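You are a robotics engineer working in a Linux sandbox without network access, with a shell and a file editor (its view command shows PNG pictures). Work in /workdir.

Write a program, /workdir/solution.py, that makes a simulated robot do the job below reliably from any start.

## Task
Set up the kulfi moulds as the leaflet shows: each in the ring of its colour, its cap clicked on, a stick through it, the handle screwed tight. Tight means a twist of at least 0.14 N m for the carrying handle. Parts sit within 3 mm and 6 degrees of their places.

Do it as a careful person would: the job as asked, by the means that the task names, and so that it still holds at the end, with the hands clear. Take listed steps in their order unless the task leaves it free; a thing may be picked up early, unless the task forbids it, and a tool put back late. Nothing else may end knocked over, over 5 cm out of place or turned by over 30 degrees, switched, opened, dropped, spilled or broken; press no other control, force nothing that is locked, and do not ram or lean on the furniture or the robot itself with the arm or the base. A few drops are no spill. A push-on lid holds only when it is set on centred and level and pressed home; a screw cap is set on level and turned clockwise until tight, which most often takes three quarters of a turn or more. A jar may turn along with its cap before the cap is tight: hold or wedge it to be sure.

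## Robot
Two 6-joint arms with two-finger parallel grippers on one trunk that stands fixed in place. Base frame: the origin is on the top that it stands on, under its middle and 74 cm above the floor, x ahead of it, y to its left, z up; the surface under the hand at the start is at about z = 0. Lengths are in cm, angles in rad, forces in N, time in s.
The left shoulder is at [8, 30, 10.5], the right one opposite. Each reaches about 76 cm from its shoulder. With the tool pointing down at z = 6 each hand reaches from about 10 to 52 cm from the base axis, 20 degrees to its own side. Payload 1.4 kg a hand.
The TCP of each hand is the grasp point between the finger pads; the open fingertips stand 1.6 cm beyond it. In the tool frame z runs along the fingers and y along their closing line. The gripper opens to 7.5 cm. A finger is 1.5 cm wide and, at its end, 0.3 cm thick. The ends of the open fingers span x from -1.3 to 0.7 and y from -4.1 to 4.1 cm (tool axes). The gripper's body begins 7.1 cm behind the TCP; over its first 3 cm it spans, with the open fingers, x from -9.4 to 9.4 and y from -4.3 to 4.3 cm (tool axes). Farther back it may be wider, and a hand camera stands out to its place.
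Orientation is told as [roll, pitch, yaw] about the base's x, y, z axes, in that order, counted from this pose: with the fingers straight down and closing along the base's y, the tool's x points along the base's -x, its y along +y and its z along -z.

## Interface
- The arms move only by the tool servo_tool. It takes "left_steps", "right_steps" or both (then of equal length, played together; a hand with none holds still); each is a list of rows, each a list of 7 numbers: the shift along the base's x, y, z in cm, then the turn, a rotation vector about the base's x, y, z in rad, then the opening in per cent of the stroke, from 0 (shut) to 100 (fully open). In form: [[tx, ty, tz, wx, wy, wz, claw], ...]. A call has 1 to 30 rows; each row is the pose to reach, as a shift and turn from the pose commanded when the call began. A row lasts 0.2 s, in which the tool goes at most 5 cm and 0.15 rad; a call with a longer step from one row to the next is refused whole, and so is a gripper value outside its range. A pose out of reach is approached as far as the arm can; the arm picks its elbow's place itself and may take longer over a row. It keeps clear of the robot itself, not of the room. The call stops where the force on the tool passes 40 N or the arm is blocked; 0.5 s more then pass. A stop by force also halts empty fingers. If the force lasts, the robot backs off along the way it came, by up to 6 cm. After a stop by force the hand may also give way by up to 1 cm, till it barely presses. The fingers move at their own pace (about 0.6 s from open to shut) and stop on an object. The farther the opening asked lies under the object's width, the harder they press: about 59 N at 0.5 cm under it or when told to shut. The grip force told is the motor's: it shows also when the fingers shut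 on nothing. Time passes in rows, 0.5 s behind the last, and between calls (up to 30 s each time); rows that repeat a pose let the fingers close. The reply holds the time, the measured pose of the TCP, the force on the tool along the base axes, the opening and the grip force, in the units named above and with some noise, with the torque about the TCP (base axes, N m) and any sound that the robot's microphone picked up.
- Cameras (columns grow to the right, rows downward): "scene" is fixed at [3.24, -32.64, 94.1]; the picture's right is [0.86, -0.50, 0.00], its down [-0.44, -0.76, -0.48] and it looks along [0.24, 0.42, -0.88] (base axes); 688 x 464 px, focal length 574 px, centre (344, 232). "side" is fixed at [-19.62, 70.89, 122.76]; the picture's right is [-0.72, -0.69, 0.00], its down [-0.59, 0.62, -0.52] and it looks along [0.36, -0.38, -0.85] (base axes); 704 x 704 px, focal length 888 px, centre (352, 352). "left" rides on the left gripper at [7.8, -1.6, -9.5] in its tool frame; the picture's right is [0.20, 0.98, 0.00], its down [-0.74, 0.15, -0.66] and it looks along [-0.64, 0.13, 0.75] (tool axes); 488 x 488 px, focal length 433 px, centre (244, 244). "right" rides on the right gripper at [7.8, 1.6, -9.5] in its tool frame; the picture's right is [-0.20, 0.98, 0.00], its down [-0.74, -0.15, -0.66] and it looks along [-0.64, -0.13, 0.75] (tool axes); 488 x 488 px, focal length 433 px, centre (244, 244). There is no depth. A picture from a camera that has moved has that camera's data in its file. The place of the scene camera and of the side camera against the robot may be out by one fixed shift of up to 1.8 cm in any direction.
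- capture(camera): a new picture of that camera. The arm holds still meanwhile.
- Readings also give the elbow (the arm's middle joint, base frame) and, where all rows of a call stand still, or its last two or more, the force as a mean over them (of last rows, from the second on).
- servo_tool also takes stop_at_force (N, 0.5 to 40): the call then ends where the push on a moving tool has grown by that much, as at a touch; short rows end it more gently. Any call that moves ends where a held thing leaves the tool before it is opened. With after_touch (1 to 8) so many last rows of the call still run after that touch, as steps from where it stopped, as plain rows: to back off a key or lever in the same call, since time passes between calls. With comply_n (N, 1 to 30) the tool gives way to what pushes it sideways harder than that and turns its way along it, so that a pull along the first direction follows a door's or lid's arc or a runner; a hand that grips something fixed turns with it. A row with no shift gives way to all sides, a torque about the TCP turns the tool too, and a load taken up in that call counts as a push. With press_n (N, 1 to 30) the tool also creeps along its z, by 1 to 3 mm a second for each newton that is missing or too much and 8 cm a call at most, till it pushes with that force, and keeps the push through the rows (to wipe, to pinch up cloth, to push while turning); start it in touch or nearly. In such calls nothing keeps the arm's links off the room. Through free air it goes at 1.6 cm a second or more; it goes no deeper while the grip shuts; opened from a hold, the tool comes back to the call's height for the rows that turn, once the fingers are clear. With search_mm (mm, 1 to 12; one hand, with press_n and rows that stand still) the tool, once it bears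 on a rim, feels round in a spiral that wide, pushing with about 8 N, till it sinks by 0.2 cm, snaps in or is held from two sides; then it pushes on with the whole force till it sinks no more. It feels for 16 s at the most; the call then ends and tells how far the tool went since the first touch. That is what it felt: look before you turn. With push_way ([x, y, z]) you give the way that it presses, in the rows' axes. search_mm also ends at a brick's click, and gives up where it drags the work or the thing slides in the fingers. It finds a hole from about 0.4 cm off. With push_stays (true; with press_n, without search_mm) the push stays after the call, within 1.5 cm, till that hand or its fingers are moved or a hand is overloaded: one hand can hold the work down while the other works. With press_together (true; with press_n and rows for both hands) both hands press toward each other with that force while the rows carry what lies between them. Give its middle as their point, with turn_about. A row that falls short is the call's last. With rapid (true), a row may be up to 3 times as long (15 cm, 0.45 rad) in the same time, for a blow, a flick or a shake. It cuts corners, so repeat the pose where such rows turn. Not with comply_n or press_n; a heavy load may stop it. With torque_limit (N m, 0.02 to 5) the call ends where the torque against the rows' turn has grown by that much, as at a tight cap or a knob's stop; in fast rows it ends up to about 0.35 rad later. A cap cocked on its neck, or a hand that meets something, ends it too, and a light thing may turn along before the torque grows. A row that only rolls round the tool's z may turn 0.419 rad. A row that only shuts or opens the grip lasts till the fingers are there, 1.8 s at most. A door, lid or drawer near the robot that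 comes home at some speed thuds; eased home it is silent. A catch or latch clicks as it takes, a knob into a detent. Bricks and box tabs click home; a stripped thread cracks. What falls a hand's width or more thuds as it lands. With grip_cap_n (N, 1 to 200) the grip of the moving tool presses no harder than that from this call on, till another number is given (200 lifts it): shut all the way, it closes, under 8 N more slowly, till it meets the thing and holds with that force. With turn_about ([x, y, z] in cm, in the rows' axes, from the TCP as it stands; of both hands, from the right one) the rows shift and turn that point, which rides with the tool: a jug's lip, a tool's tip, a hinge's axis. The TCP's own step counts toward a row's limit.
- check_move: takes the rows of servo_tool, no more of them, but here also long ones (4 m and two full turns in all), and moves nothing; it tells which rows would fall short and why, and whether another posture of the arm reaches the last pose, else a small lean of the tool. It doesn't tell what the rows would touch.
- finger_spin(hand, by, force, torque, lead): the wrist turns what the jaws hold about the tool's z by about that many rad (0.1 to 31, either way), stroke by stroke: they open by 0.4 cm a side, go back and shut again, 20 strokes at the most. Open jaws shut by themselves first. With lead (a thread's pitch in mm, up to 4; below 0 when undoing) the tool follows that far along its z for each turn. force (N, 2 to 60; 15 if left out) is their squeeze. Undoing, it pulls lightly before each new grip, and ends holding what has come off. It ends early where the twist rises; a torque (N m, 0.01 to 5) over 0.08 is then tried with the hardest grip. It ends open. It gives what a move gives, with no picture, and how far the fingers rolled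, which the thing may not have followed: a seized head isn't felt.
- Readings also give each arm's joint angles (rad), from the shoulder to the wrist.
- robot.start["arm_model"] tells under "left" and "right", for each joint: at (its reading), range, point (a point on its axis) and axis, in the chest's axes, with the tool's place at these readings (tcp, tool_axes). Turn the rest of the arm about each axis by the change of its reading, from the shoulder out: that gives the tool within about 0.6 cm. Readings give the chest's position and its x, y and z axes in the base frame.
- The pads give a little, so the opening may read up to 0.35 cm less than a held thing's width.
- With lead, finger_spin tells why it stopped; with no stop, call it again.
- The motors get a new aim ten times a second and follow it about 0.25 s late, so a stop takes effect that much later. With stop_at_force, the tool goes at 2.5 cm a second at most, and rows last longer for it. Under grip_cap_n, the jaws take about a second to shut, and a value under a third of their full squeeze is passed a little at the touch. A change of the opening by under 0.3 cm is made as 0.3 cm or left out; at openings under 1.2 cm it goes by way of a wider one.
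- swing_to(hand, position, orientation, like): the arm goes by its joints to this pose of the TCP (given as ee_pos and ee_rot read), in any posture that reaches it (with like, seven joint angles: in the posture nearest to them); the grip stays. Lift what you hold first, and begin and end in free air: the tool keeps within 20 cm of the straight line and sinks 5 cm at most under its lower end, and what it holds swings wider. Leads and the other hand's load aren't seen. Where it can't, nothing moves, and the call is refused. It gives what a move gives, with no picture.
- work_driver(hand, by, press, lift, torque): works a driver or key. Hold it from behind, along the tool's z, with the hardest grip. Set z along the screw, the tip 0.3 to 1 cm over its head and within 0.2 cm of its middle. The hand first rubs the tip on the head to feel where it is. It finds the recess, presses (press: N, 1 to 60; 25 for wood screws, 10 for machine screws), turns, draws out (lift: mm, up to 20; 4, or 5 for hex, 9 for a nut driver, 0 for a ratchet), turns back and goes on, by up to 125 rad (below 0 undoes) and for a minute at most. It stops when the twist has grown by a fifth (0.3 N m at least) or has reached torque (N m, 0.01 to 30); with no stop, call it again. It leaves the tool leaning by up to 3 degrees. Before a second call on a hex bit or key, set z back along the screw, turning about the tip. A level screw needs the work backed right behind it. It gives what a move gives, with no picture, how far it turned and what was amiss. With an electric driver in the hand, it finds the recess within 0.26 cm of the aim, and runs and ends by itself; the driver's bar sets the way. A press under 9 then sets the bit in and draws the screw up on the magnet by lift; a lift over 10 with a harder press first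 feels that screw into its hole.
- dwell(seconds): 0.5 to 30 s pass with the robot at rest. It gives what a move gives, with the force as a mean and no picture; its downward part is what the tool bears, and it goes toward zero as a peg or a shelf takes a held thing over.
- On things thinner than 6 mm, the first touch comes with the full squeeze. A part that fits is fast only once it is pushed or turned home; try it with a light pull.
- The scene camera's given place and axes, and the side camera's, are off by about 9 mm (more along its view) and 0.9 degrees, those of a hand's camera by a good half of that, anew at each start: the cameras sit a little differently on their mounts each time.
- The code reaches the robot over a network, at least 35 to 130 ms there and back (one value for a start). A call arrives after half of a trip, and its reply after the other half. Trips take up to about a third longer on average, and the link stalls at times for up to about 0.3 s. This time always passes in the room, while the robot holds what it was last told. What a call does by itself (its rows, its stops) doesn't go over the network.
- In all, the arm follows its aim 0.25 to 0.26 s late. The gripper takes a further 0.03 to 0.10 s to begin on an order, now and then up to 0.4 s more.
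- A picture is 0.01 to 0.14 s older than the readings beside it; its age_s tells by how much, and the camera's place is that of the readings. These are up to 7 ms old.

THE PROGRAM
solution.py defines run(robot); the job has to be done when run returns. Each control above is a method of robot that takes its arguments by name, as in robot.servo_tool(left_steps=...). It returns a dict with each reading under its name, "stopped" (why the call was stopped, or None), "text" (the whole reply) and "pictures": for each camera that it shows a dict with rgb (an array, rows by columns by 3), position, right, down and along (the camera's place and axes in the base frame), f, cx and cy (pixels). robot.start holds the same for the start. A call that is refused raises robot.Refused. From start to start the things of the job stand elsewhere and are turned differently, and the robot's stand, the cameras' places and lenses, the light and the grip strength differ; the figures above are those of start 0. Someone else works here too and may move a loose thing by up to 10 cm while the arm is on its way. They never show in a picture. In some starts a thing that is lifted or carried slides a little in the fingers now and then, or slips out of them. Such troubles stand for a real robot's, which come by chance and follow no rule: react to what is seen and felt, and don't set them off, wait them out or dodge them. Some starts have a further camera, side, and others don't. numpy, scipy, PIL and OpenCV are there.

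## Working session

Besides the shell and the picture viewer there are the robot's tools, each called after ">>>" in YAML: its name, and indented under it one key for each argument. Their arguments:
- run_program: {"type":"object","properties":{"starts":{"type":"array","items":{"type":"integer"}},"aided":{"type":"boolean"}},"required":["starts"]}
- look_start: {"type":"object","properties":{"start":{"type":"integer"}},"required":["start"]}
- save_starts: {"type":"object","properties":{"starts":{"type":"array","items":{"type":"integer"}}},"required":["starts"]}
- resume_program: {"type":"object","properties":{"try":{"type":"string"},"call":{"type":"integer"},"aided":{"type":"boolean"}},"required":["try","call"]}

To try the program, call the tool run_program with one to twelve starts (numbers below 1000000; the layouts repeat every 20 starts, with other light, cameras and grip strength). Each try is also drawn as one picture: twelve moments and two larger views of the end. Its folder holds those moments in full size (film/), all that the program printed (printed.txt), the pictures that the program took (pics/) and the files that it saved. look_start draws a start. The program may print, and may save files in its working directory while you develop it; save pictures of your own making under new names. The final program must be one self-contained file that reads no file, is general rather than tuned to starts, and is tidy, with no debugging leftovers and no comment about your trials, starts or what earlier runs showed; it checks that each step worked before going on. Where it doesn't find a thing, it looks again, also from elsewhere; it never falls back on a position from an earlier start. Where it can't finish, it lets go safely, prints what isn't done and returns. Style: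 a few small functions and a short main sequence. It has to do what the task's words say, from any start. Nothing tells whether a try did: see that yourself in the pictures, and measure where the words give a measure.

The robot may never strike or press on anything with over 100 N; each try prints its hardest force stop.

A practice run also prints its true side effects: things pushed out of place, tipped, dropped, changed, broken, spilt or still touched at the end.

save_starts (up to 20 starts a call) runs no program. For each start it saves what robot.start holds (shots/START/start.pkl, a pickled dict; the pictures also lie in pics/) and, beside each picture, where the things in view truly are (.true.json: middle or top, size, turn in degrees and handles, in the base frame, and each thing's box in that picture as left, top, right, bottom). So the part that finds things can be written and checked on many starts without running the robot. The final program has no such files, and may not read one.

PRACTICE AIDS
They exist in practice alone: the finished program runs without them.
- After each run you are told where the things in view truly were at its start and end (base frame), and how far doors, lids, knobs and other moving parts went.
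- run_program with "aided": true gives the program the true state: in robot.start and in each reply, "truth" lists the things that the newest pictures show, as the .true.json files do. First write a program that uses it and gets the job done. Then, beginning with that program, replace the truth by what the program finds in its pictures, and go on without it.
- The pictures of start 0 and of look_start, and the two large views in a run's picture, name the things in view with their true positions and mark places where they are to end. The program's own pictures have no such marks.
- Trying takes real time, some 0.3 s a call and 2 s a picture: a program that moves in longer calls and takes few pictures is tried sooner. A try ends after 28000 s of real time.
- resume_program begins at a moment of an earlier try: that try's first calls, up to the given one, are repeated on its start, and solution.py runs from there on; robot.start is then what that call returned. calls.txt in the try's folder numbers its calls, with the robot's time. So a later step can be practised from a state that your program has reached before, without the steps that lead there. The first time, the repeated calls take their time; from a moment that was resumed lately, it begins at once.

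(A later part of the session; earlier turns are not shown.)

```bash
cd /workdir && cat src/40_vision.py src/45_eyes.py
```

```text
# ---------------------------------------------------------------- pictures

def camera_pose(picture):
    pose = shift(picture["position"])
    pose[:3, :3] = Rotation.from_matrix(np.array([picture["right"], picture["down"], picture["along"]]).T).as_matrix()
    return pose


def sample(image, uv, mode=cv2.INTER_LINEAR):
    """The image at pixel places; 0 outside it."""
    flat = uv.reshape(-1, 2).astype(np.float32)
    rows = np.pad(flat, ((0, 256 - len(flat) % 256), (0, 0))).reshape(-1, 256, 2)
    values = cv2.remap(image, rows, None, mode).reshape((-1,) + image.shape[2:])
    return values[:len(flat)].reshape(uv.shape[:-1] + image.shape[2:])


COLOURS = ["pink", "blue", "orange", "white", "yellow", "green"]     # the rings' order, counter-clockwise
SHADES = {  # lines in the plane of log(red / green) and log(blue / green), counted from the grey of the fingers
    "pink": [(0.12, 0.22), (0.5, 0.3), (0.8, 0.42), (0.55, 0.1)], "blue": [(-0.22, 0.38), (-0.9, 0.85)],
    "orange": [(0.36, -0.18), (0.55, -0.65), (0.75, -1.4), (1.1, -0.5)], "white": [(-0.06, 0.14), (0, 0), (0.07, -0.08)],
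    "yellow": [(0, -0.55), (0.2, -0.9), (0.25, -2.2)], "green": [(-0.42, -0.28), (-1, -0.85), (-0.45, -0.7)],
    "wood": [(0.09, -0.17), (0.2, -0.32), (0.32, -0.45)], "table": [(-0.2, 0.04), (-0.145, 0), (-0.1, -0.12)], "red": [(0.72, -0.03), (1.1, -0.03)]}


def shade_table():
    cells = grid(np.arange(-125, 125), np.arange(-125, 125)) * 0.02
    gaps = np.array([np.min([np.linalg.norm(cells - p, axis=1) for a, b in zip(line, line[1:]) for p in np.linspace(a, b, 12)], 0) for line in SHADES.values()])
    odds = np.exp((gaps.min(0) - gaps) / 0.025)
    return dict(zip(SHADES, (odds / odds.sum(0)).astype(np.float32)))


SHADE_TABLE = shade_table()


def chroma(rgb):
    logs = np.log(rgb + np.float32(10))
    return logs[..., ::2] - logs[..., 1:2]


class View:
    """A picture, the pose of its camera, and the part of it that nothing known hides."""

    def __init__(self, picture, pose, grey=0):
        self.picture, self.rgb, self.pose, self.f = picture, np.asarray(picture["rgb"]), pose, picture["f"]
        self.centre = np.array([picture["cx"], picture["cy"]]) - 0.5
        self.image = cv2.GaussianBlur(500 * (self.rgb + np.float32(4))**0.7, (0, 0), 0.85).astype(np.uint16)
        self.grey, self.free = grey, np.pad(np.ones(np.array(self.rgb.shape[:2]) - 4, np.uint8), 2)

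    def pixels(self, points):
        local = (points - pos(self.pose)) @ self.pose[:3, :3]
        return self.centre + self.f * local[..., :2] / np.maximum(local[..., 2:], 0.3)

    @cached_property
    def cells(self):
        """Each pixel's place in the SHADE_TABLE; glare on wood counts as wood."""
        smooth = cv2.blur(self.rgb.astype(np.float32), (3, 3))
        cells = np.clip((chroma(smooth) - self.grey) / 0.02 + 125.5, 0, 249).astype(int) @ [250, 1]
        glare = (SHADE_TABLE["table"][cells] > 0.5) & (smooth[..., 0] > 240) & (smooth[..., 2] < 235)
        return np.where(glare, SHADE_TABLE["wood"].argmax(), cells).astype(np.uint16)

    @cached_property
    def upright_lines(self):
        """How strongly each pixel lies on a thin upright line, from 0 to 255."""
        rays = np.dstack([(np.dstack(np.indices(self.free.shape)[::-1]) - self.centre) / self.f, np.ones_like(self.free)])
        along = unit(self.pose[2, :2] - rays[..., :2] * self.pose[2, 2]).astype(np.float32)[..., None]
        down, right = np.gradient(self.image / np.float32(100), axis=(0, 1))
        lines = np.linalg.norm(right * along[:, :, 1] - down * along[:, :, 0], axis=2) - np.linalg.norm(right * along[:, :, 0] + down * along[:, :, 1], axis=2)
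        return (255 * np.tanh(cv2.GaussianBlur(lines, (0, 0), 2.5).clip(0) / 5)).astype(np.uint8)

    @cached_property
    def thin_lines(self):
        """How strongly each pixel lies on a thin light or dark line, from 0 to 255."""
        closed, opened = (cv2.morphologyEx(self.image, way, np.ones((13, 13))).astype(np.float32) for way in (cv2.MORPH_CLOSE, cv2.MORPH_OPEN))
        lines = np.maximum(closed - self.image, self.image - opened).max(-1) / closed.max(-1)
        return (255 * np.tanh((cv2.GaussianBlur(lines, (0, 0), 1.5) - 0.03).clip(0) / 0.04)).astype(np.uint8)

    def tint(self, name, uv):
        """How well pixels match one of the SHADES, of which white takes in all greys, or black, an upright line or a thin line of wood."""
        if name == "black":
            light = self.image[::8, ::8][self.free[::8, ::8] > 0].max(-1)
            return self.tint("white", uv) * (3.2 - 4 / np.median(np.r_[light, 1]) * sample(self.image, uv).max(-1)).clip(0, 1)
        if name == "thin wood":
            return self.tint("wood", uv) * sample(self.thin_lines, uv) / 255
        return sample(self.upright_lines, uv) / 255 if name == "upright" else SHADE_TABLE[name][sample(self.cells, uv, cv2.INTER_NEAREST)]

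    def tinted(self, *names):
        """This view with nothing in it but the match to some shades."""
        view = copy.copy(self)
        view.image = 6000 * cv2.GaussianBlur(sum(SHADE_TABLE[name] for name in names)[self.cells], (0, 0), 1.5)[..., None]
        return view

    def without(self, solids, margin=3):
        """This view with convex solids, each given by points, blanked out."""
        view = copy.copy(self)
        view.free = self.free.copy()
        for points in solids:
            points = points[(points - pos(self.pose)) @ self.pose[:3, 2] > 1]
            if len(points) > 2:
                hull = cv2.convexHull(self.pixels(points).round().astype(np.int32))
                cv2.fillConvexPoly(view.free, hull, 0)
                cv2.polylines(view.free, [hull], True, 0, 2 * margin + 1)
        return view

    def edges(self, points, tangents, reach, slip=0):
        """For points of an outline: how far off the best edge lies (px), its strength, whether it is in sight, and the way searched."""
        uv = self.pixels(points)
        along = unit(self.pixels(points + 0.01 * tangents) - uv)
        across = along[:, ::-1] * [1, -1]
        steps = np.arange(-reach - 1.5, reach + 1.6, 0.5)
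        lines = (uv + slip)[:, None] + across[:, None] * steps[:, None]
        profile = sum(sample(self.image, lines + k * along[:, None]) / np.float32(300) for k in (-1.5, 0, 1.5))
        clear = sample(self.free, lines) > 0
        slope = np.linalg.norm(profile[:, 4:] - profile[:, :-4], axis=2)
        before, here, after, steps = slope[:, :-2], slope[:, 1:-1], slope[:, 2:], steps[3:-3]
        strength = (here >= before) * (here > after) * (clear[:, 6:] & clear[:, :-6]) * here**2 / (here**2 + 36)
        best = np.arange(len(uv)), (strength * here**0.25 * np.exp(-0.7 * (steps / reach)**2)).argmax(1)
        fine = 0.25 * (before - after)[best] / np.minimum((before + after - 2 * here)[best], -1e-3)
        seen = clear[:, clear.shape[1] // 2]
        return steps[best[1]] + np.clip(fine, -0.5, 0.5), strength[best] * seen, seen, across


def circle(radius, height, n=0):
    """Points and tangents of a circle about the z axis."""
    angles = np.linspace(0, 2 * np.pi, n or 14 + int(10 * radius), endpoint=False)
    c, s = np.cos(angles), np.sin(angles)
    return np.stack([np.c_[radius * c, radius * s, height + 0 * c], np.c_[-s, c, 0 * c]])


def segment(a, b, n=0):
    """Points and tangents of a straight edge."""
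    a, b = np.asarray(a, float), np.asarray(b, float)
    n = n or 2 + int(np.linalg.norm(b - a) / 0.4)
    return np.stack([a + np.linspace(0, 1, n + 2)[1:-1, None] * (b - a), np.tile(unit(b - a), (n, 1))])


class Turned:
    """A thing made of cones (radius, height, radius, height) along its z axis, and the circles on it that show as edges.

    A circle is (radius, height), or with two more numbers the arc that faces the eye by at least and at most so much.
    """

    def __init__(self, cones, circles):
        self.cones = np.reshape(cones, (-1, 4))
        lines = [circle(r, h) for r, h, *_ in circles]
        self.circles = np.concatenate(lines, 1)
        self.facing = np.vstack([np.tile(c[2:] or (-1, 1), (line.shape[1], 1)) for c, line in zip(circles, lines)])
        self.length = max(c[1] for c in circles)
        low = self.cones[:, 1].min(initial=self.length)
        self.core, self.size = np.outer(low + np.array([0.2, 0.55, 0.9]) * (self.length - low), UP), 0.55 * self.length + 1.5
        self.sight = np.linspace(0.05, 1, 20)**2 * (self.length + 3) + 0.1
        self.flesh = np.vstack([self.core] + [circle(0.6 * (a + share * (b - a)), low + share * (high - low), 6)[0]
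                                              for a, low, b, high in self.cones for share in np.linspace(0, 1, 4 + int(high - low))[1:-1]])

    def solids(self, pose):
        cuts = [np.linspace(cone[:2], cone[2:], 2 + int(abs(cone[2] - cone[0]) > 0.7)) for cone in self.cones]
        return [Solid(pose @ shift((low + high) / 2 * UP), (0, 0, (high - low) / 2), max(a, b)) for cut in cuts for (a, low), (b, high) in zip(cut, cut[1:])]

    @property
    def silhouette(self):
        shape = copy.copy(self)
        shape.sight = np.r_[self.sight, -self.sight]
        return shape

    def inside(self, points, margin=0.0):
        x, y, z = np.moveaxis(points, -1, 0)
        within = [(abs(z - (low + high) / 2) < (high - low) / 2 + margin) & (np.hypot(x, y) < np.interp(z, [low, high], [a, b]) + margin)
                  for a, low, b, high in self.cones]
        return np.any(within + [z > np.inf], 0)

    def outline(self, eye):
        facing = (unit(self.circles[0] * [1, 1, 0]) * unit(eye - self.circles[0] * UP)).sum(1)
        lines = [self.circles[:, (facing >= self.facing[:, 0]) & (facing <= self.facing[:, 1])]]
        for a, low, b, high in self.cones:
            cosine = (a + (b - a) * (eye[2] - low) / (high - low)) / np.hypot(*eye[:2])
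            if abs(cosine) < 1 and high - low > 0.5:
                for angle in np.arctan2(eye[1], eye[0]) + np.array([-1, 1]) * np.arccos(cosine):
                    lines.append(segment([a, 0, low], [b, 0, high]) @ turn(2, -angle)[:3, :3])
        lines = np.concatenate(lines, 1)
        return lines[:, ~self.inside(lines[0][:, None] + unit(eye - lines[0])[:, None] * self.sight[:, None], -0.015).any(1)]


class Group:
    """Shapes at fixed places, which hide one another."""

    def __init__(self, shapes, places):
        self.members = list(zip(shapes, np.array(places, float)))
        self.core, self.size = shapes[0].core, np.linalg.norm(places, axis=1).max() + 1

    def inside(self, points, margin=0.0):
        return np.any([shape.inside(points - place, margin) for shape, place in self.members], 0)

    def outline(self, eye):
        lines = np.concatenate([shape.outline(eye - place) + [[place], [0 * place]] for shape, place in self.members], 1)
        return lines[:, ~self.inside(lines[0][:, None] + unit(eye - lines[0])[:, None] * np.linspace(0.3, 3.3, 16)[:, None]**2, -0.03).any(1)]


class Edged:
    """A thing with a fixed outline."""

    def __init__(self, lines):
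        self.lines = np.concatenate(lines, 1)

    def outline(self, eye):
        return self.lines


class Slab(Edged):
    """A flat rectangle at some height."""

    def __init__(self, half, top):
        corners = np.array([[1, 1, 1], [-1, 1, 1], [-1, -1, 1], [1, -1, 1], [1, 1, 1]]) * [*half, top]
        super().__init__([segment(a, b, 30) for a, b in zip(corners, corners[1:])])
        self.half, self.core, self.size = np.array(half), top * UP[None], np.hypot(*half)

    def inside(self, points, margin=0.0):
        return (abs(points[..., :2]) < self.half + margin).all(-1)


class Fit:
    """The pose of a shape that best matches the edges in some views.

    slack: how far it may lie from the guess, along and about the base's axes. slip: how far a view may be off (px).
    support: the share of its outline in sight that has an edge. seen: how many points of the outline are in sight.
    """

    def __init__(self, shape, guess, views, slack, reaches=(8, 6, 4, 3, 2, 2), slip=0.01, start=None):
        prior = np.r_[slack, np.full(2 * len(views), slip)]**-2.0
        x = self.x = np.zeros(len(prior)) if start is None else start.copy()
        for reach in reaches:
            self.pose = nudged(guess, x)
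            slopes, offsets, strengths, seen = map(np.concatenate, zip(*[self.measure(shape, views, k, reach, x) for k in range(len(views))]))
            step, scale = np.zeros(len(x)), reach
            for _ in range(5):
                weights = strengths / (1 + ((offsets - slopes @ step) / scale)**2)**2 / (0.25 * reach)**2
                information = slopes.T @ (slopes * weights[:, None]) + np.diag(prior)
                step = np.linalg.solve(information, slopes.T @ (weights * offsets) - prior * x)
                scale = max(0.75 * scale, 0.45 * reach)
            x += step
        self.pose = nudged(guess, x)
        self.spread = np.linalg.inv(information)[:6, :6]
        self.seen = seen.sum()
        self.support = (strengths * np.exp(-0.5 * (offsets - slopes @ step)**2)).sum() / max(self.seen, 1)

    def measure(self, shape, views, k, reach, x):
        view = views[k]
        points, tangents = shape.outline(pos(inv(self.pose) @ view.pose)) @ self.pose[:3, :3].T
        offsets, strengths, seen, across = view.edges(points + pos(self.pose), tangents, reach, x[6 + 2 * k:8 + 2 * k])
        moved = view.pixels(points + pos(self.pose) + 1e-3 * np.eye(4, 3)[:, None])
        pull = ((moved[:3] - moved[3]) * across).sum(-1).T / 1e-3
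        slopes = np.zeros((len(points), len(x)))
        slopes[:, :3], slopes[:, 3:6], slopes[:, 6 + 2 * k:8 + 2 * k] = pull, np.cross(points, pull), across
        return slopes, offsets, strengths, seen


# ---------------------------------------------------------------- hand cameras

# One finger, in the tool frame; y counts outward from its pad.
FINGER_CORNERS = np.array([[-5.19, 0.23, -3.74], [-0.69, -0.025, 1.36], [0.5, 0.035, 1.625], [0.65, 0.27, 1.55], [0.65, 0.76, -1.21], [0.67, 2.41, -5.2]])
FINGER_SECTIONS = np.array([[[x, y, z] for x, z in ends for y in (0, thick)] for ends, thick in [
    ([(0.66, 1.62), (-0.7, 1.62)], 0.27), ([(0.66, -1.2), (-2.95, -1.2)], 0.77), ([(0.7, -6), (-7, -6)], 2.9)]])
HOME = np.array([0, 0.44, 1.33, 1.38, 0, 0])    # the posture at which the readings of the tool's place are right


def hand_solids(width):
    fingers = [(FINGER_SECTIONS[i:i + 2].reshape(-1, 3) + [0, width / 2, 0]) * [1, side, 1] for i in (0, 1) for side in (1, -1)]
    return fingers + [grid([-5, 0.9], [-4.5, 4.5], [-7])]


def fit_fingers(view, width):
    """Fits the dark outline of the open fingers to a view whose pose is in the tool frame."""
    corners = [((FINGER_CORNERS + [0, width / 2, 0]) * [1, side, 1])[::side] for side in (1, -1)]
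    points, tangents = np.concatenate([segment(a, b) for line in corners for a, b in zip(line, line[1:])], 1)
    across = unit(view.pixels(points + 0.01 * tangents) - view.pixels(points))[:, ::-1] * [4, -4]
    light = cv2.GaussianBlur(np.log(view.rgb.max(2) + np.float32(12)), (0, 0), 1.5)
    shifts = grid(np.arange(-1.8, 1.9, 0.15), np.arange(-1.8, 1.9, 0.15), np.arange(-1.8, 1.9, 0.3))
    uv = view.pixels(points + shifts[:, None])
    contrast = np.tanh(2 * (sample(light, uv + across) - sample(light, uv - across))) * ((uv > 5) & (uv < len(light) - 6)).all(-1)
    guess = shift(pos(view.pose) + shifts[abs(contrast.mean(1)).argmax()])
    return Fit(Edged([np.stack([points - pos(view.pose), tangents])]), guess, [view], [0.5] * 3 + [0.5 * DEG] * 3, (6, 4, 3, 2, 2, 2))


class HandCamera:
    def __init__(self, arm):
        picture = arm.robot.start["pictures"][arm.side]
        self.arm = arm
        self.told = inv(forward(arm.nominal, arm.q)) @ camera_pose(picture)
        self.fingers = fit_fingers(View(picture, self.told), arm.width)
        self.mount = shift(pos(self.told)) @ inv(self.fingers.pose) @ self.told
        fingers = View(picture, self.mount).without(hand_solids(arm.width), 0)
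        self.grey = np.median(chroma(fingers.rgb[fingers.free == 0]), 0)

    def view(self, picture, width):
        q = inverse(self.arm.nominal, camera_pose(picture) @ inv(self.told))
        view = View(picture, self.mount, self.grey).without(hand_solids(width))
        view.q, view.pose = q, self.arm.forward(q) @ self.mount
        return view

    def calibrate(self, sightings, stand, slack):
        """Finds the arm's base and joint offsets and the camera's mount from (view, fit) pairs of the stand.

        Returns the stand's pose, which may lie by slack (cm) from the one given, and each sighting's misfit.
        """
        arm, q = self.arm, np.array([view.q for view, _ in sightings] + [HOME])
        cameras, seen = np.array([view.pose for view, _ in sightings]), np.array([fit.pose for _, fit in sightings])
        weights = inv(np.linalg.cholesky([2 * fit.spread + np.diag([0.05] * 3 + [0.002] * 3)**2 for _, fit in sightings]))
        mount_spread = np.linalg.cholesky(3 * self.fingers.spread)
        scales = np.r_[np.array([0.5, 0.7, 1.2, 2.5, 1.5, 2.3]) * DEG, 1, 1, 1, 0.3 * DEG, 0.4 * DEG, slack, slack, slack / 7]

        def misfit(x):
            offset, base, place = np.split(x[6:] * scales, [6, 11])
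            arm.offset, arm.base = offset, nudged(arm.nominal, np.r_[base, 0] - [0, 0, 0, 0, 0.8 * DEG, 0])
            self.mount = shift(pos(self.told)) @ inv(nudged(self.fingers.pose, mount_spread @ x[:6])) @ self.told
            tools, pose = arm.forward(q), nudged(stand, [*place[:2], 0, 0, 0, place[2]])
            errors = weights @ difference(seen, cameras @ inv(tools[:-1] @ self.mount) @ pose)[..., None]
            return np.r_[errors.ravel(), (pos(tools[-1]) - pos(forward(arm.nominal, HOME))) / 0.3, x], pose

        x = np.zeros(6 + len(scales))
        for round_ in range(9):
            errors, _ = misfit(x)
            sizes = np.linalg.norm(errors[:6 * len(seen)].reshape(-1, 6), axis=1)
            trust = np.r_[np.repeat(1 / np.hypot(1, sizes / max(5, 1.5 * np.median(sizes)))**(1 + (round_ > 3)), 6), np.ones(3 + len(x))]
            slopes = np.array([misfit(x + step)[0] - errors for step in 1e-4 * np.eye(len(x))]).T / 1e-4
            x -= np.linalg.lstsq(trust[:, None] * slopes, trust * errors, rcond=None)[0]
        return misfit(x)[1], sizes


def table_grey(view):
    """The chroma of a neutral grey in a fixed camera, judged by the green table."""
    uv = view.pixels(grid(np.arange(5, 50), np.arange(-30, 60), [0]))
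    shades = chroma(sample(view.rgb, uv)[sample(view.free, uv) > 0])
    return np.median(shades[shades[:, 0] < np.percentile(shades[:, 0], 30)], 0) + [0.15, 0]
```

```bash
cd /workdir && cat src/50_things.py src/60_scene.py
```

```text
# ---------------------------------------------------------------- shapes

MOULD = Turned([(1.19, 0, 2.19, 7.67), (2.19, 7.67, 2.19, 8.8)], [(1.19, 0), (2.19, 8.8), (2.045, 8.8)])
CAP = Turned([(2.52, 0, 2.52, 1.01), (0.84, 1, 0.84, 1.89)], [(2.52, 0), (2.52, 1.01), (0.84, 1.03), (0.84, 1.89), (0.55, 1.89)])
STICK = Turned([(0.3, 0, 0.3, 13.5)], [(0.3, 0), (0.3, 13.5)])
STICK_IN_HOLDER = Turned([(0.3, 3.5, 0.3, 13.5)], [(0.38, 3.5), (0.3, 13.5)])
HANDLE = Turned([(0.98, 0, 0.98, 1.27), (0.98, 1.27, 0.41, 1.84), (0.41, 1.84, 0.41, 9.8), (0.5, 9.8, 1.57, 10.1), (1.57, 10.1, 1.57, 11.8), (1.57, 11.8, 1.12, 12.1)],
                [(0.98, 0), (0.98, 1.27), (1.57, 10.1), (1.57, 11.8, -1, 0), (1.12, 12.1)])
KNOB = Turned([(1.57, 10.1, 1.57, 12.1)], [(1.57, 12.1)])
RING = Turned([], [(2.74, 5, -1, 0.12), (2.74, 4.9, 0.12, 1), (1.96, 5, 0.4, 1), (1.82, 4.6, -1, 0.1)])
RING_EDGE = Turned([], [(2.74, 5)])
PLATE = Turned([], [(10, 4.85, -1, 0.2)])
RING_PLACES = pos(turn(2, np.arange(6) * 60 * DEG) @ shift([7, 0, 0]))
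HOLDER_PLACES = grid([-2, 2], [-5, 0, 5], [0.9])
SHAFT = Turned([(0.3, 4, 0.3, 13.5)], [(0.3, 13.5)])
BOARD = Slab((14.5, 11), 0.9)
LEAFLET, LEAFLET_LEAN = Slab((9.5, 21), 0.2), 28 * DEG


def headings(step, most=180):
    return turn(2, np.arange(-most, most + (most < 180), step) * DEG)


def leaning(tilt, height, step=360):
    """Poses of a thing that leans by tilt toward each heading, with its foot at that height."""
    return list(shift(height * UP) @ headings(step) @ turn(1, tilt * DEG))


# ---------------------------------------------------------------- finding things

class Overhead:
    """What some views show of a part of the table, as maps at chosen heights."""

    CELL = 0.5

    def __init__(self, views, low, high):
        axes = [np.arange(a, b, self.CELL) for a, b in zip(low[:2], high[:2])]
        self.views, self.places = views, grid(*axes, [0]).reshape(len(axes[0]), -1, 3)
        self.bounds, self.maps = (low, high), {}

    def map(self, shade, z):
        """The weighted votes for a shade, and the weights."""
        if (shade, z) not in self.maps:
            shades, points = list(SHADES) if shade in SHADES else [shade], self.places.reshape(-1, 3) + z * UP
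            votes = np.zeros((len(points), len(shades) + 1), np.float32)
            for view in self.views:
                uv = view.pixels(points)
                seen = np.flatnonzero(sample(view.free, uv))
                weights = (view.f / 13 / np.linalg.norm(points[seen] - pos(view.pose), axis=-1)).clip(0, 1.3)**2
                votes[seen] += np.transpose([view.tint(name, uv[seen]) * weights for name in shades] + [weights])
            self.maps.update({(name, z): votes[:, [k, -1]].reshape(len(self.places), -1, 2).copy() for k, name in enumerate(shades)})
        return self.maps[shade, z]

    def share(self, shade, cuts):
        """For each place, the share of the shade under masks, given as (height, mask), that are centred on it."""
        votes = sum(cv2.filter2D(self.map(shade, z), -1, mask.astype(np.float32), borderType=cv2.BORDER_CONSTANT) for z, mask in cuts)
        return votes[..., 0] / (votes[..., 1] + 0.08 * sum(mask.sum() for _, mask in cuts) + 1e-6)

    def window(self, radius):
        steps = np.arange(-round(radius / self.CELL), round(radius / self.CELL) + 1) * self.CELL
        return grid(steps, steps, [0]).reshape(len(steps), -1, 3)

    def likely(self, shape, shade, rests, count=1, allowed=1):
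        """The poses at which the shade best fills the shape and not its surroundings."""
        rests = np.array([shift(-apply(rest, shape.core).mean(0) * [1, 1, 0]) @ rest for rest in rests])
        scores, window = [], self.window(shape.size + 1.6)
        for rest in rests:
            heights = np.round(2 * apply(rest, shape.core)[:, 2]) / 2
            cuts = [(z, apply(inv(rest), window + z * UP)) for z in (heights if np.ptp(heights) > 2 else heights[len(heights) // 2:][:1])]
            inner = self.share(shade, [(z, shape.inside(points, 0.1)) for z, points in cuts])
            inner += 0.7 * self.share("black", [(z, KNOB.inside(points, 0.1)) for z, points in cuts]) - 0.4 if shape is HANDLE else 0
            scores.append(inner - 0.8 * self.share(shade, [(z, shape.inside(points, 1.6) & ~shape.inside(points, 0.5)) for z, points in cuts]))
        scores, poses, alike = np.array(scores) * allowed, [], rests[:, :3, 2] @ rests[:, :3, 2].T > 0.85
        while len(poses) < count and scores.max() > 0.15:
            k, i, j = np.unravel_index(scores.argmax(), scores.shape)
            poses.append(shift(self.places[i, j]) @ rests[k])
            near = np.linalg.norm(self.places - self.places[i, j], axis=-1) < max(3, shape.size - 5)
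            scores[:, near] *= 0.75 * ~alike[k, :, None]
        return poses

    def stand(self, tops):
        """The stand's likeliest pose and its score, from the circles (height, inner radius, outer radius) in which each ring's colour shows."""
        radii, turns, scores = np.linalg.norm(self.window(5), axis=-1), headings(3), 0
        for shade, place, circles in zip(COLOURS, RING_PLACES, tops):
            if shade != "white":
                match = self.share(shade, [(z, (radii >= inner) & (radii < outer)) for z, inner, outer in circles])
                match -= self.share(shade, [(z, abs(radii - outer - 1.3) < 0.6) for z, _, outer in circles])
                steps = np.round(apply(turns, place[None])[:, 0, :2] / self.CELL).astype(int) + 14
                scores += np.array([np.pad(match.clip(0), 14)[i:, j:][:match.shape[0], :match.shape[1]] for i, j in steps])
        k, i, j = np.unravel_index(scores.argmax(), scores.shape)
        return shift(self.places[i, j]) @ turns[k], scores.max()


def filling(view, shape, shade, pose):
    """How much of the shape is in sight, and how much of that has the shade."""
    uv = view.pixels(apply(pose, shape.flesh))
    free = sample(view.free, uv)
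    return free.mean(), ((view.tint(shade, uv) * free).sum() + 0.2) / (free.sum() + 0.5)


def refine(shape, shade, guess, views, slack, slip=1.5):
    """Fits a thing of one shade in the views that show it best. Its merit says how well it fits."""
    scales = [view.f / np.linalg.norm(pos(guess) - pos(view.pose)) for view in views]
    worth = [np.prod(filling(view, shape, shade, guess)) * scale for view, scale in zip(views, scales)]
    best = [k for k in np.argsort(worth)[::-1][:4] if worth[k] >= 0.3 * max(worth)]
    views, slip = [views[k] for k in best], slip if len(best) > 1 else 0.01
    reaches = np.round(max(scales[best[0]] / 13, 1) * np.array([12, 8, 5, 4]))
    rough = shade in SHADES and Fit(shape.silhouette, guess, [view.tinted(shade) for view in views], np.multiply(slack, [1, 1, 0.15, 0.2, 0.2, 1]), reaches, slip)
    fit = Fit(shape, guess, views, slack, (5, 4, 3, 2, 2), slip, rough.x if rough else None)
    fit.merit = fit.support * np.mean([filling(view, shape, shade, fit.pose)[1] for view in views]) * fit.seen / (fit.seen + 20)
    if shape is HANDLE:
        fit.merit *= (0.6 + np.mean([filling(view, KNOB, "black", fit.pose)[1] for view in views])) * fit.seen / (fit.seen + 60)
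    return fit


def look_closely(shape, shade, guess, views, slack):
    """Fits a thing that lies within a centimetre of a guess in near views."""
    steps = grid(*[0.35 * np.arange(-int(room / 0.35), int(room / 0.35) + 1) for room in slack[:3]])
    starts = [np.r_[step, np.zeros(3 + 2 * len(views))] for step in steps[np.linalg.norm(steps / slack[:3], axis=1) < 1.01]]
    fits = [Fit(shape, guess, views, slack, (8, 6, 4, 3, 2, 2), start=start) for start in starts]
    fits += [refine(shape, shade, guess, views, slack)] if len(views) == 1 else []
    for fit in fits:
        fit.filled = np.mean([filling(view, shape, shade, fit.pose)[1] for view in views])
    return max(fits, key=lambda fit: fit.support * (1 + fit.filled) * fit.seen / (fit.seen + 20) * np.exp(-0.02 * np.sum((fit.x[:6] / slack)**2)))


# ---------------------------------------------------------------- the parts and the scene

def grip_poses(heights, tilts, depth=0.0, skews=(0,)):
    """Tool poses in a part's frame: the point of its axis at each height lies by depth beyond the TCP."""
    return np.array([shift(height * UP) @ hand_pose(0, tilt * DEG) @ shift([0.2, 0, -depth]) @ turn(2, skew * DEG)
                     for height, tilt, skew in grid(heights, tilts, skews)])


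def either_way(*tilts):
    return np.r_[tilts, np.negative(tilts)]


def axis_balls(*balls):
    return np.array([[0, 0, height, radius] for height, radius in balls], float)


class Part:
    """A loose part. Its pose has its foot for origin and its axis for z.

    shape, top: all of it, and what shows once it is home. rests: how it may lie about. balls: the room it takes in the hand.
    Heights of its foot: entry, where it meets its seat; seat, where the hand lets go; rest, where it ends.
    It is lined up by gap over its entry, to within play; a thin part takes both hands' cameras for that.
    It is best held by a hand that leans by best_tilt, and pressed home by one that leans by no more than most_tilt.
    """

    lift, opening, thin, most_tilt = 5.5, FULL_OPENING, False, 180

    def __init__(self, shade, ring=None):
        self.shade, self.ring = shade, ring
        self.pose, self.done, self.failed_tools = None, False, ()

    def __str__(self):
        return type(self).__name__.lower() if self.ring is None else f"{COLOURS[self.ring]} {type(self).__name__.lower()}"

    @property
    def lying(self):
        return self.pose[2, 2] < 0.6

    @property
    def middle(self):
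        return pos(self.pose @ shift(self.shape.length / 2 * UP))

    def grips(self, goal):
        """The grips that serve to take it to a goal on the table, or home if there is none."""
        if self.lying and goal is not None and goal[2, 2] < 0.6:
            return self.turning_grips
        return self.lying_grips if self.lying else self.standing_grips

    @property
    def shown(self):
        return self.top if self.done else self.shape

    def approach(self, tools):
        """From where the open hand comes in to these poses."""
        return 5 * unit(UP - tools[..., :3, 1] * tools[..., 2:3, 1])


class Mould(Part):
    shape, top = MOULD, Turned([(1.8, 4.7, 2.19, 7.67), (2.19, 7.67, 2.19, 8.8)], [(2.19, 8.8), (2.045, 8.8)])
    rests = leaning(0, 0.45) + leaning(83, 1.6, 18) + leaning(28, 0.8, 45)
    balls = axis_balls((1, 1.4), (3, 1.6), (5, 1.9), (7.3, 2.4))
    standing_grips = grip_poses([7.5], [5, 15, 25, 35, 45, -15, -30])
    lying_grips = grip_poses([7.2], either_way(48, 55, 62, 70, 83, 96, 110, 124), 0.2)
    turning_grips = grip_poses([7.2], either_way(70, 83, 96, 110), 0.2)
    widths, force, best_tilt = (3.7, 4.7), 15, 22
    entry, seat, rest, gap, play = 5.0, 0.7, 0.7, 0.8, 0.3


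class Cap(Part):
    shape = top = CAP
    rests = leaning(0, 0.45)
    balls = np.c_[circle(1.6, 0.6, 6)[0], np.full(6, 1.0)]
    standing_grips = lying_grips = turning_grips = grip_poses([0.62], [0, 7, 14, 20, 30, 40, 50, -12], 1.15)
    widths, force, best_tilt, most_tilt, opening = (4.6, 5.3), 40, 10, 20, 7.0
    entry, seat, rest, gap, play = 9.5, 8.7, 8.7, 1.6, 0.15


class Stick(Part):
    shape, top = STICK, Turned([(0.3, 9.7, 0.3, 13.5)], [(0.3, 13.5)])
    rests = leaning(90, 0.3, 5)[:36] + leaning(90, 1.2, 5)[:36]
    balls = axis_balls(*[(height, 0.4) for height in np.arange(0.3, 13.5, 1.6)])
    standing_grips = np.concatenate([grip_poses([height], [tilt], 0.6) for height, tilt in [(6.9, 22), (6.4, 30), (5.7, 38), (5.3, 46), (5.2, 54)]])
    lying_grips = grip_poses([4.5], either_way(48, 55, 62, 76, 90), 1.3)
    turning_grips = grip_poses([6.7], either_way(76, 90), 1.3)
    widths, force, best_tilt, opening, lift, thin = (0.25, 0.9), 40, 25, 3.0, 5.3, True
    entry, seat, rest, gap, play = 10.6, 7.6, 1.1, 0.7, 0.12

    @property
    def shown(self):
        return super().shown if self.done or self.lying else STICK_IN_HOLDER

    def approach(self, tools):
        return super().approach(tools) if self.lying else -4.5 * tools[..., :3, 2]


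class Handle(Part):
    shape = top = HANDLE
    rests = leaning(87, 1.4, 8)
    balls = axis_balls((0.8, 1.2), (3, 0.5), (5, 0.5), (7, 0.5), (9, 0.6), (11, 1.8))
    standing_grips = lying_grips = grip_poses([10.95], [52, 58, 64, 70], 0.7)
    turning_grips = np.concatenate([grip_poses([height], either_way(76, 90, 104), depth, (-18, 0, 18)) for height, depth in [(5, 1.1), (7.5, 1.1), (10.95, 1)]])
    widths, force, best_tilt, opening, thin = (0.45, 3.4), 50, 58, 5.5, True
    entry, seat, rest, gap, play = 6.6, 5.9, 5.35, 0.7, 0.1


TABLE = Solid(shift([30, 0, -10.5]), (200, 200, 10))     # floors count half a centimetre low, so that fingertips may reach them


class Scene:
    """Where everything is, as far as it is known."""

    def __init__(self):
        self.moulds, self.caps = ([kind(shade, ring) for ring, shade in enumerate(COLOURS)] for kind in (Mould, Cap))
        self.sticks, self.handle = [Stick("wood") for _ in COLOURS], Handle("white")
        self.parts = self.moulds + self.caps + self.sticks + [self.handle]
        self.stand, self.boards, self.leaflet, self.holder, self.clutter, self.spots = None, [], [], [], [], None

    def overhang(self, points):
        """How far points lie beyond the edge of the nearest board."""
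        beyond = [np.moveaxis(abs(apply(board.back, points)) - board.half, -1, 0) for board in self.boards]
        return np.min([corner_gap(x, y) for x, y, _ in beyond] + [np.full(points.shape[:-1], 99)], 0)

    def floor(self, points):
        return 0.9 * (self.overhang(points) < 0)

    def things(self, *but):
        """The solids that stand on the table."""
        stand = [] if self.stand is None else [Solid(self.stand @ shift(2.5 * UP), (0, 0, 2.5), 10), Solid(self.stand @ shift(5.8 * UP), (0, 0, 0.8), 1)]
        return self.leaflet + self.holder + stand + [solid for part in self.parts if part.pose is not None and part not in but for solid in part.shape.solids(part.pose)]

    def solids(self, *but):
        return [TABLE] + POLE + self.boards + self.clutter + self.things(*but)

    def stacks(self, part):
        """The solids that the rings may hold by the time that a part is taken home."""
        kinds = [] if part.done else {Cap: [Mould, Cap], Handle: [Mould, Cap, Stick]}.get(type(part), [])
        return [solid for ring in range(len(COLOURS)) for kind in kinds for solid in kind.top.solids(self.home(ring, kind.rest))]

    def stack(self, part):
        """The part, and the parts under it in its ring."""
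        column = [] if part.ring is None or not (part.done or part.thin) else [self.moulds[part.ring], self.caps[part.ring]]
        return [part] + column[:self.parts.index(part) // len(COLOURS)]

    def move_stand(self, pose):
        for part in self.parts:
            if part.done:
                part.pose = level(pose) @ inv(self.stand) @ part.pose
        self.stand = level(pose)

    def note_home(self, part):
        part.done, part.pose = True, self.seat(part) @ shift(part.rest * UP)

    def under(self, part):
        return {Cap: self.moulds, Stick: self.caps}[type(part)][part.ring] if isinstance(part, (Cap, Stick)) else None

    def seat(self, part):
        """The frame, at table height, on whose axis a part belongs."""
        under = self.under(part)
        return under.pose @ shift(-under.rest * UP) if under else self.home(part.ring, 0)

    def home(self, ring, height):
        return shift(pos(self.stand @ shift(height * UP + (0 if ring is None else RING_PLACES[ring]))))

    @property
    def free_rings(self):
        return set(range(len(COLOURS))) - {stick.ring for stick in self.sticks if stick.done}

    @property
    def tops(self):
        """The heights and radii at which each ring's colour shows from above."""
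        return [[(5, 0, 2.8), (10, 0, 2.5) if cap.done else (9.5, 0, 2.2)] if mould.done else [(5, 1.8, 2.8)] for mould, cap in zip(self.moulds, self.caps)]

    def fit_stand(self, view, guess, slack=(1.5, 1.5, 2.5, 0.07, 0.07, 0.1)):
        """The stand, with the parts that it has got, in one view, from a guess that is right to about half a centimetre."""
        seated = [part for part in self.moulds + self.caps + self.sticks if part.done]
        tips = [pos(inv(self.stand) @ part.pose @ shift(part.shape.length * UP)) for part in seated]
        places = [*RING_PLACES, (0, 0, 0)] + [(x, y, part.rest) for part, (x, y, _) in zip(seated, tips)]
        scale = view.f / np.linalg.norm(pos(guess) - pos(view.pose))
        rough = Fit(Group([RING_EDGE] * 6 + [PLATE] + [part.top.silhouette for part in seated], places), guess,
                    [view.tinted("pink", "blue", "orange", "yellow", "green")], slack, np.round(scale * np.array([0.7, 0.6, 0.45]) + 1))
        shape = Group([RING] * 6 + [PLATE] + [part.top for part in seated], places)
        return max((Fit(shape, guess, [view], slack, (5, 4, 3, 3, 2, 2, 2), start=start) for start in (rough.x, None)), key=lambda fit: fit.support)

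    def unhidden(self, views, point, *but):
        """The views without the things that stand in front of a point."""
        solids = [solid for solid in self.things(*but) if solid.corners[:, 2].max() > point[2] - 1.5]
        for view in views:
            eye = pos(view.pose)
            sight = np.linspace(eye, point, 30)
            yield view.without([solid.corners for solid in solids
                                if np.linalg.norm((pos(solid.pose) - eye)[:2]) < np.linalg.norm((point - eye)[:2]) + 1 and solid.gap(sight).min() < 7])

    def bare(self, view):
        """The view without the fixtures and the boards' edges, which look much like lying sticks."""
        rims = [apply(board.pose, np.array([[1, 1, 1], [-1, 1, 1], [-1, -1, 1], [1, -1, 1], [1, 1, 1]]) * board.half) for board in self.boards]
        edges = [rod(a, b, 0.6) for rim in rims for a, b in zip(rim, rim[1:])]
        return view.without([solid.corners for solid in edges + self.clutter + self.things(*self.parts)])

    def resting(self, shape, guess):
        """The poses near a guess in which a shape may rest on the table or the boards."""
        if guess[2, 2] > 0.6 and shape in (MOULD, CAP):
            foot, radius = pos(guess @ shift(0.6 * shape.length * UP)) * [1, 1, 0], shape.cones[0, 0]
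            beyond, *slope = self.overhang(foot + 0.5 * np.eye(4, 3, -1))
            poses = [shift(foot + z * UP) for z, able in ((0.9, beyond < 0.7), (0, beyond > radius - 0.7)) if able]
            if shape is CAP and -0.7 < beyond < radius + 0.3:
                poses += [standing(foot + z * UP, unit(UP + rise * unit(slope - beyond))) for z, rise in ((0.6, 0.22), (0.9, 0.36))]
            return poses + ([guess] if guess[2, 2] < 0.99 else [])
        ends, poses = apply(guess, np.outer([0.05, 0.93], shape.length * UP)) * [1, 1, 0], []
        for pair in (ends, ends[::-1])[:1 + (shape is HANDLE)]:
            floors = np.maximum(self.floor(pair), self.floor(pair.mean(0)[None]) * (shape is STICK))
            foot, head = pair + np.outer(floors + [shape.cones[0, 0], shape.cones[:, 2].max()], UP)
            poses.append(standing(foot - 0.05 * shape.length * unit(head - foot), unit(head - foot)))
        return poses

    def lying_at(self, spot, shape):
        return [self.resting(shape, spot @ lying @ shift(-shape.length / 2 * UP))[0] for lying in leaning(90, 0, 45)]

    def search(self, part, overhead, count=3):
        """The fit of a part that is best in the overhead's views, or None."""
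        points, shade, fits = overhead.places + 1.5 * UP, part.shade, []
        allowed = np.min([solid.gap(points) for solid in POLE + self.things(part)], 0) > 0.5
        if part.shape is STICK:
            allowed &= np.min([solid.gap(points) for solid in self.things(*self.parts)[len(self.leaflet):]], 0) < 16
            overhead, shade = Overhead([self.bare(view) for view in overhead.views], *overhead.bounds), "thin wood"
        for guess in overhead.likely(part.shape, shade, part.rests, count, allowed):
            views = sorted(overhead.views, key=lambda view: -np.prod(filling(view, part.shape, part.shade, guess)) * view.f / np.linalg.norm(pos(view.pose) - pos(guess)))
            views = list(self.unhidden(views[:6], apply(guess, part.shape.core)[1], part))
            for pose in self.resting(part.shape, guess):
                loose = 0.003 if pose[2, 2] > 0.999 else 0.04
                fits.append(refine(part.shape, shade, pose, views, (1.5, 1.5, 0.02, loose, loose, 0.2)))
        for fit in fits:
            fit.merit *= 0.6 if any(solid.gap(apply(fit.pose, part.shape.core)[1]) < -1 for solid in self.clutter) else 1
        return max(fits, key=lambda fit: fit.merit, default=None)

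    def map_fixtures(self, overhead):
        """Finds the boards, the leaflet, the sticks in their holder, and whatever else takes up room."""
        def fitted(shape, shade, guess):
            return Fit(shape, guess, [view.tinted(shade) for view in overhead.views], (1, 1, 0.005, 1e-4, 1e-4, 0.05), (10, 7, 5, 4)).pose

        self.boards = [Solid(fitted(BOARD, "wood", guess), (*BOARD.half, 0.4)) for guess in overhead.likely(BOARD, "wood", headings(4, 12), 2)]
        beyond = overhead.places[..., 0] > pos(self.stand)[0] + 12
        for guess in overhead.likely(LEAFLET, "white", headings(4, 16), 1, beyond):
            edge = fitted(LEAFLET, "table", guess) @ shift([-LEAFLET.half[0], 0, 0])
            self.leaflet = [Solid(edge @ turn(1, LEAFLET_LEAN) @ shift([1, 0, 15]), (1, LEAFLET.half[1], 16)), Solid(edge @ shift([11, 0, 1]), (10, LEAFLET.half[1], 1))]
        self.map_holder(overhead)
        self.map_clutter(overhead)

    def map_holder(self, overhead):
        """Finds the holder by the sticks that may still stand in it, and notes those that do."""
        places = {stick: place for stick, place in zip(self.sticks, HOLDER_PLACES) if not stick.done and (stick.pose is None or not stick.lying)}
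        shafts, away = Group([SHAFT] * len(places), list(places.values())), np.linalg.norm(overhead.places - pos(self.stand), axis=-1)
        allowed = (away > 12) * (np.linalg.norm(overhead.places - pos(self.holder[0].pose), axis=-1) < 12 if self.holder else self.floor(overhead.places) > 0)
        for guess in overhead.likely(shafts, "upright", headings(3, 15), 1, allowed):
            fit = Fit(shafts, guess, overhead.views, (0.5, 0.5, 0.005, 1e-4, 1e-4, 0.05), (4, 3, 3, 2), 1.5)
            poses = {stick: shift(pos(fit.pose @ shift(place))) for stick, place in places.items()}
            there = [stick for stick in poses if not self.holder or Fit(SHAFT, poses[stick], overhead.views, (0.1, 0.1, 0.01, 0.01, 0.01, 0.01), (3, 2, 2), 1).support > 0.55]
            if there:
                self.holder = [Solid(fit.pose @ shift(2.2 * UP), (4, 7.5, 2.2))]
            for stick in there:
                stick.pose = poses[stick]

    def map_clutter(self, overhead):
        table, wood = overhead.map("table", 0.5), overhead.map("wood", 0.5)
        seen, known = table[..., 1] > 0.1, np.min([solid.gap(overhead.places + 0.3 * UP) for solid in self.solids()[1:]], 0) < 1.5
        covered = cv2.morphologyEx((seen & ~known & (table[..., 0] < 0.3 * table[..., 1])).astype(np.uint8), cv2.MORPH_OPEN, np.ones((14, 14)))
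        count, labels = cv2.connectedComponents(covered)
        self.clutter = []
        for label in range(1, count):
            middle, size, angle = cv2.minAreaRect(overhead.places[labels == label][:, :2].astype(np.float32))
            pose, half = shift([*middle, 0]) @ turn(2, angle * DEG), np.divide(size, 2)
            self.clutter += [Solid(pose, (*half, 2.5)), Solid(pose, (*half + 1, 11), least=0.4)]
        bare = seen & (table[..., 0] + wood[..., 0] > 0.6 * table[..., 1])
        self.spots = overhead.places[::4, ::4][cv2.blur(bare.astype(np.float32), (14, 14))[::4, ::4] > 0.95]

    def free_spots(self, part):
        """Poses for a part to stand in, on level ground, and how much room each has."""
        floors = self.floor(self.spots[:, None] + circle(3.5, 0, 12)[0])
        spots = (self.spots + floors[:, :1] * UP)[np.ptp(floors, axis=1) == 0]
        return shift(spots), np.min([solid.gap(spots + 1.5 * UP) for solid in POLE + self.clutter + self.things(part)], 0)
```

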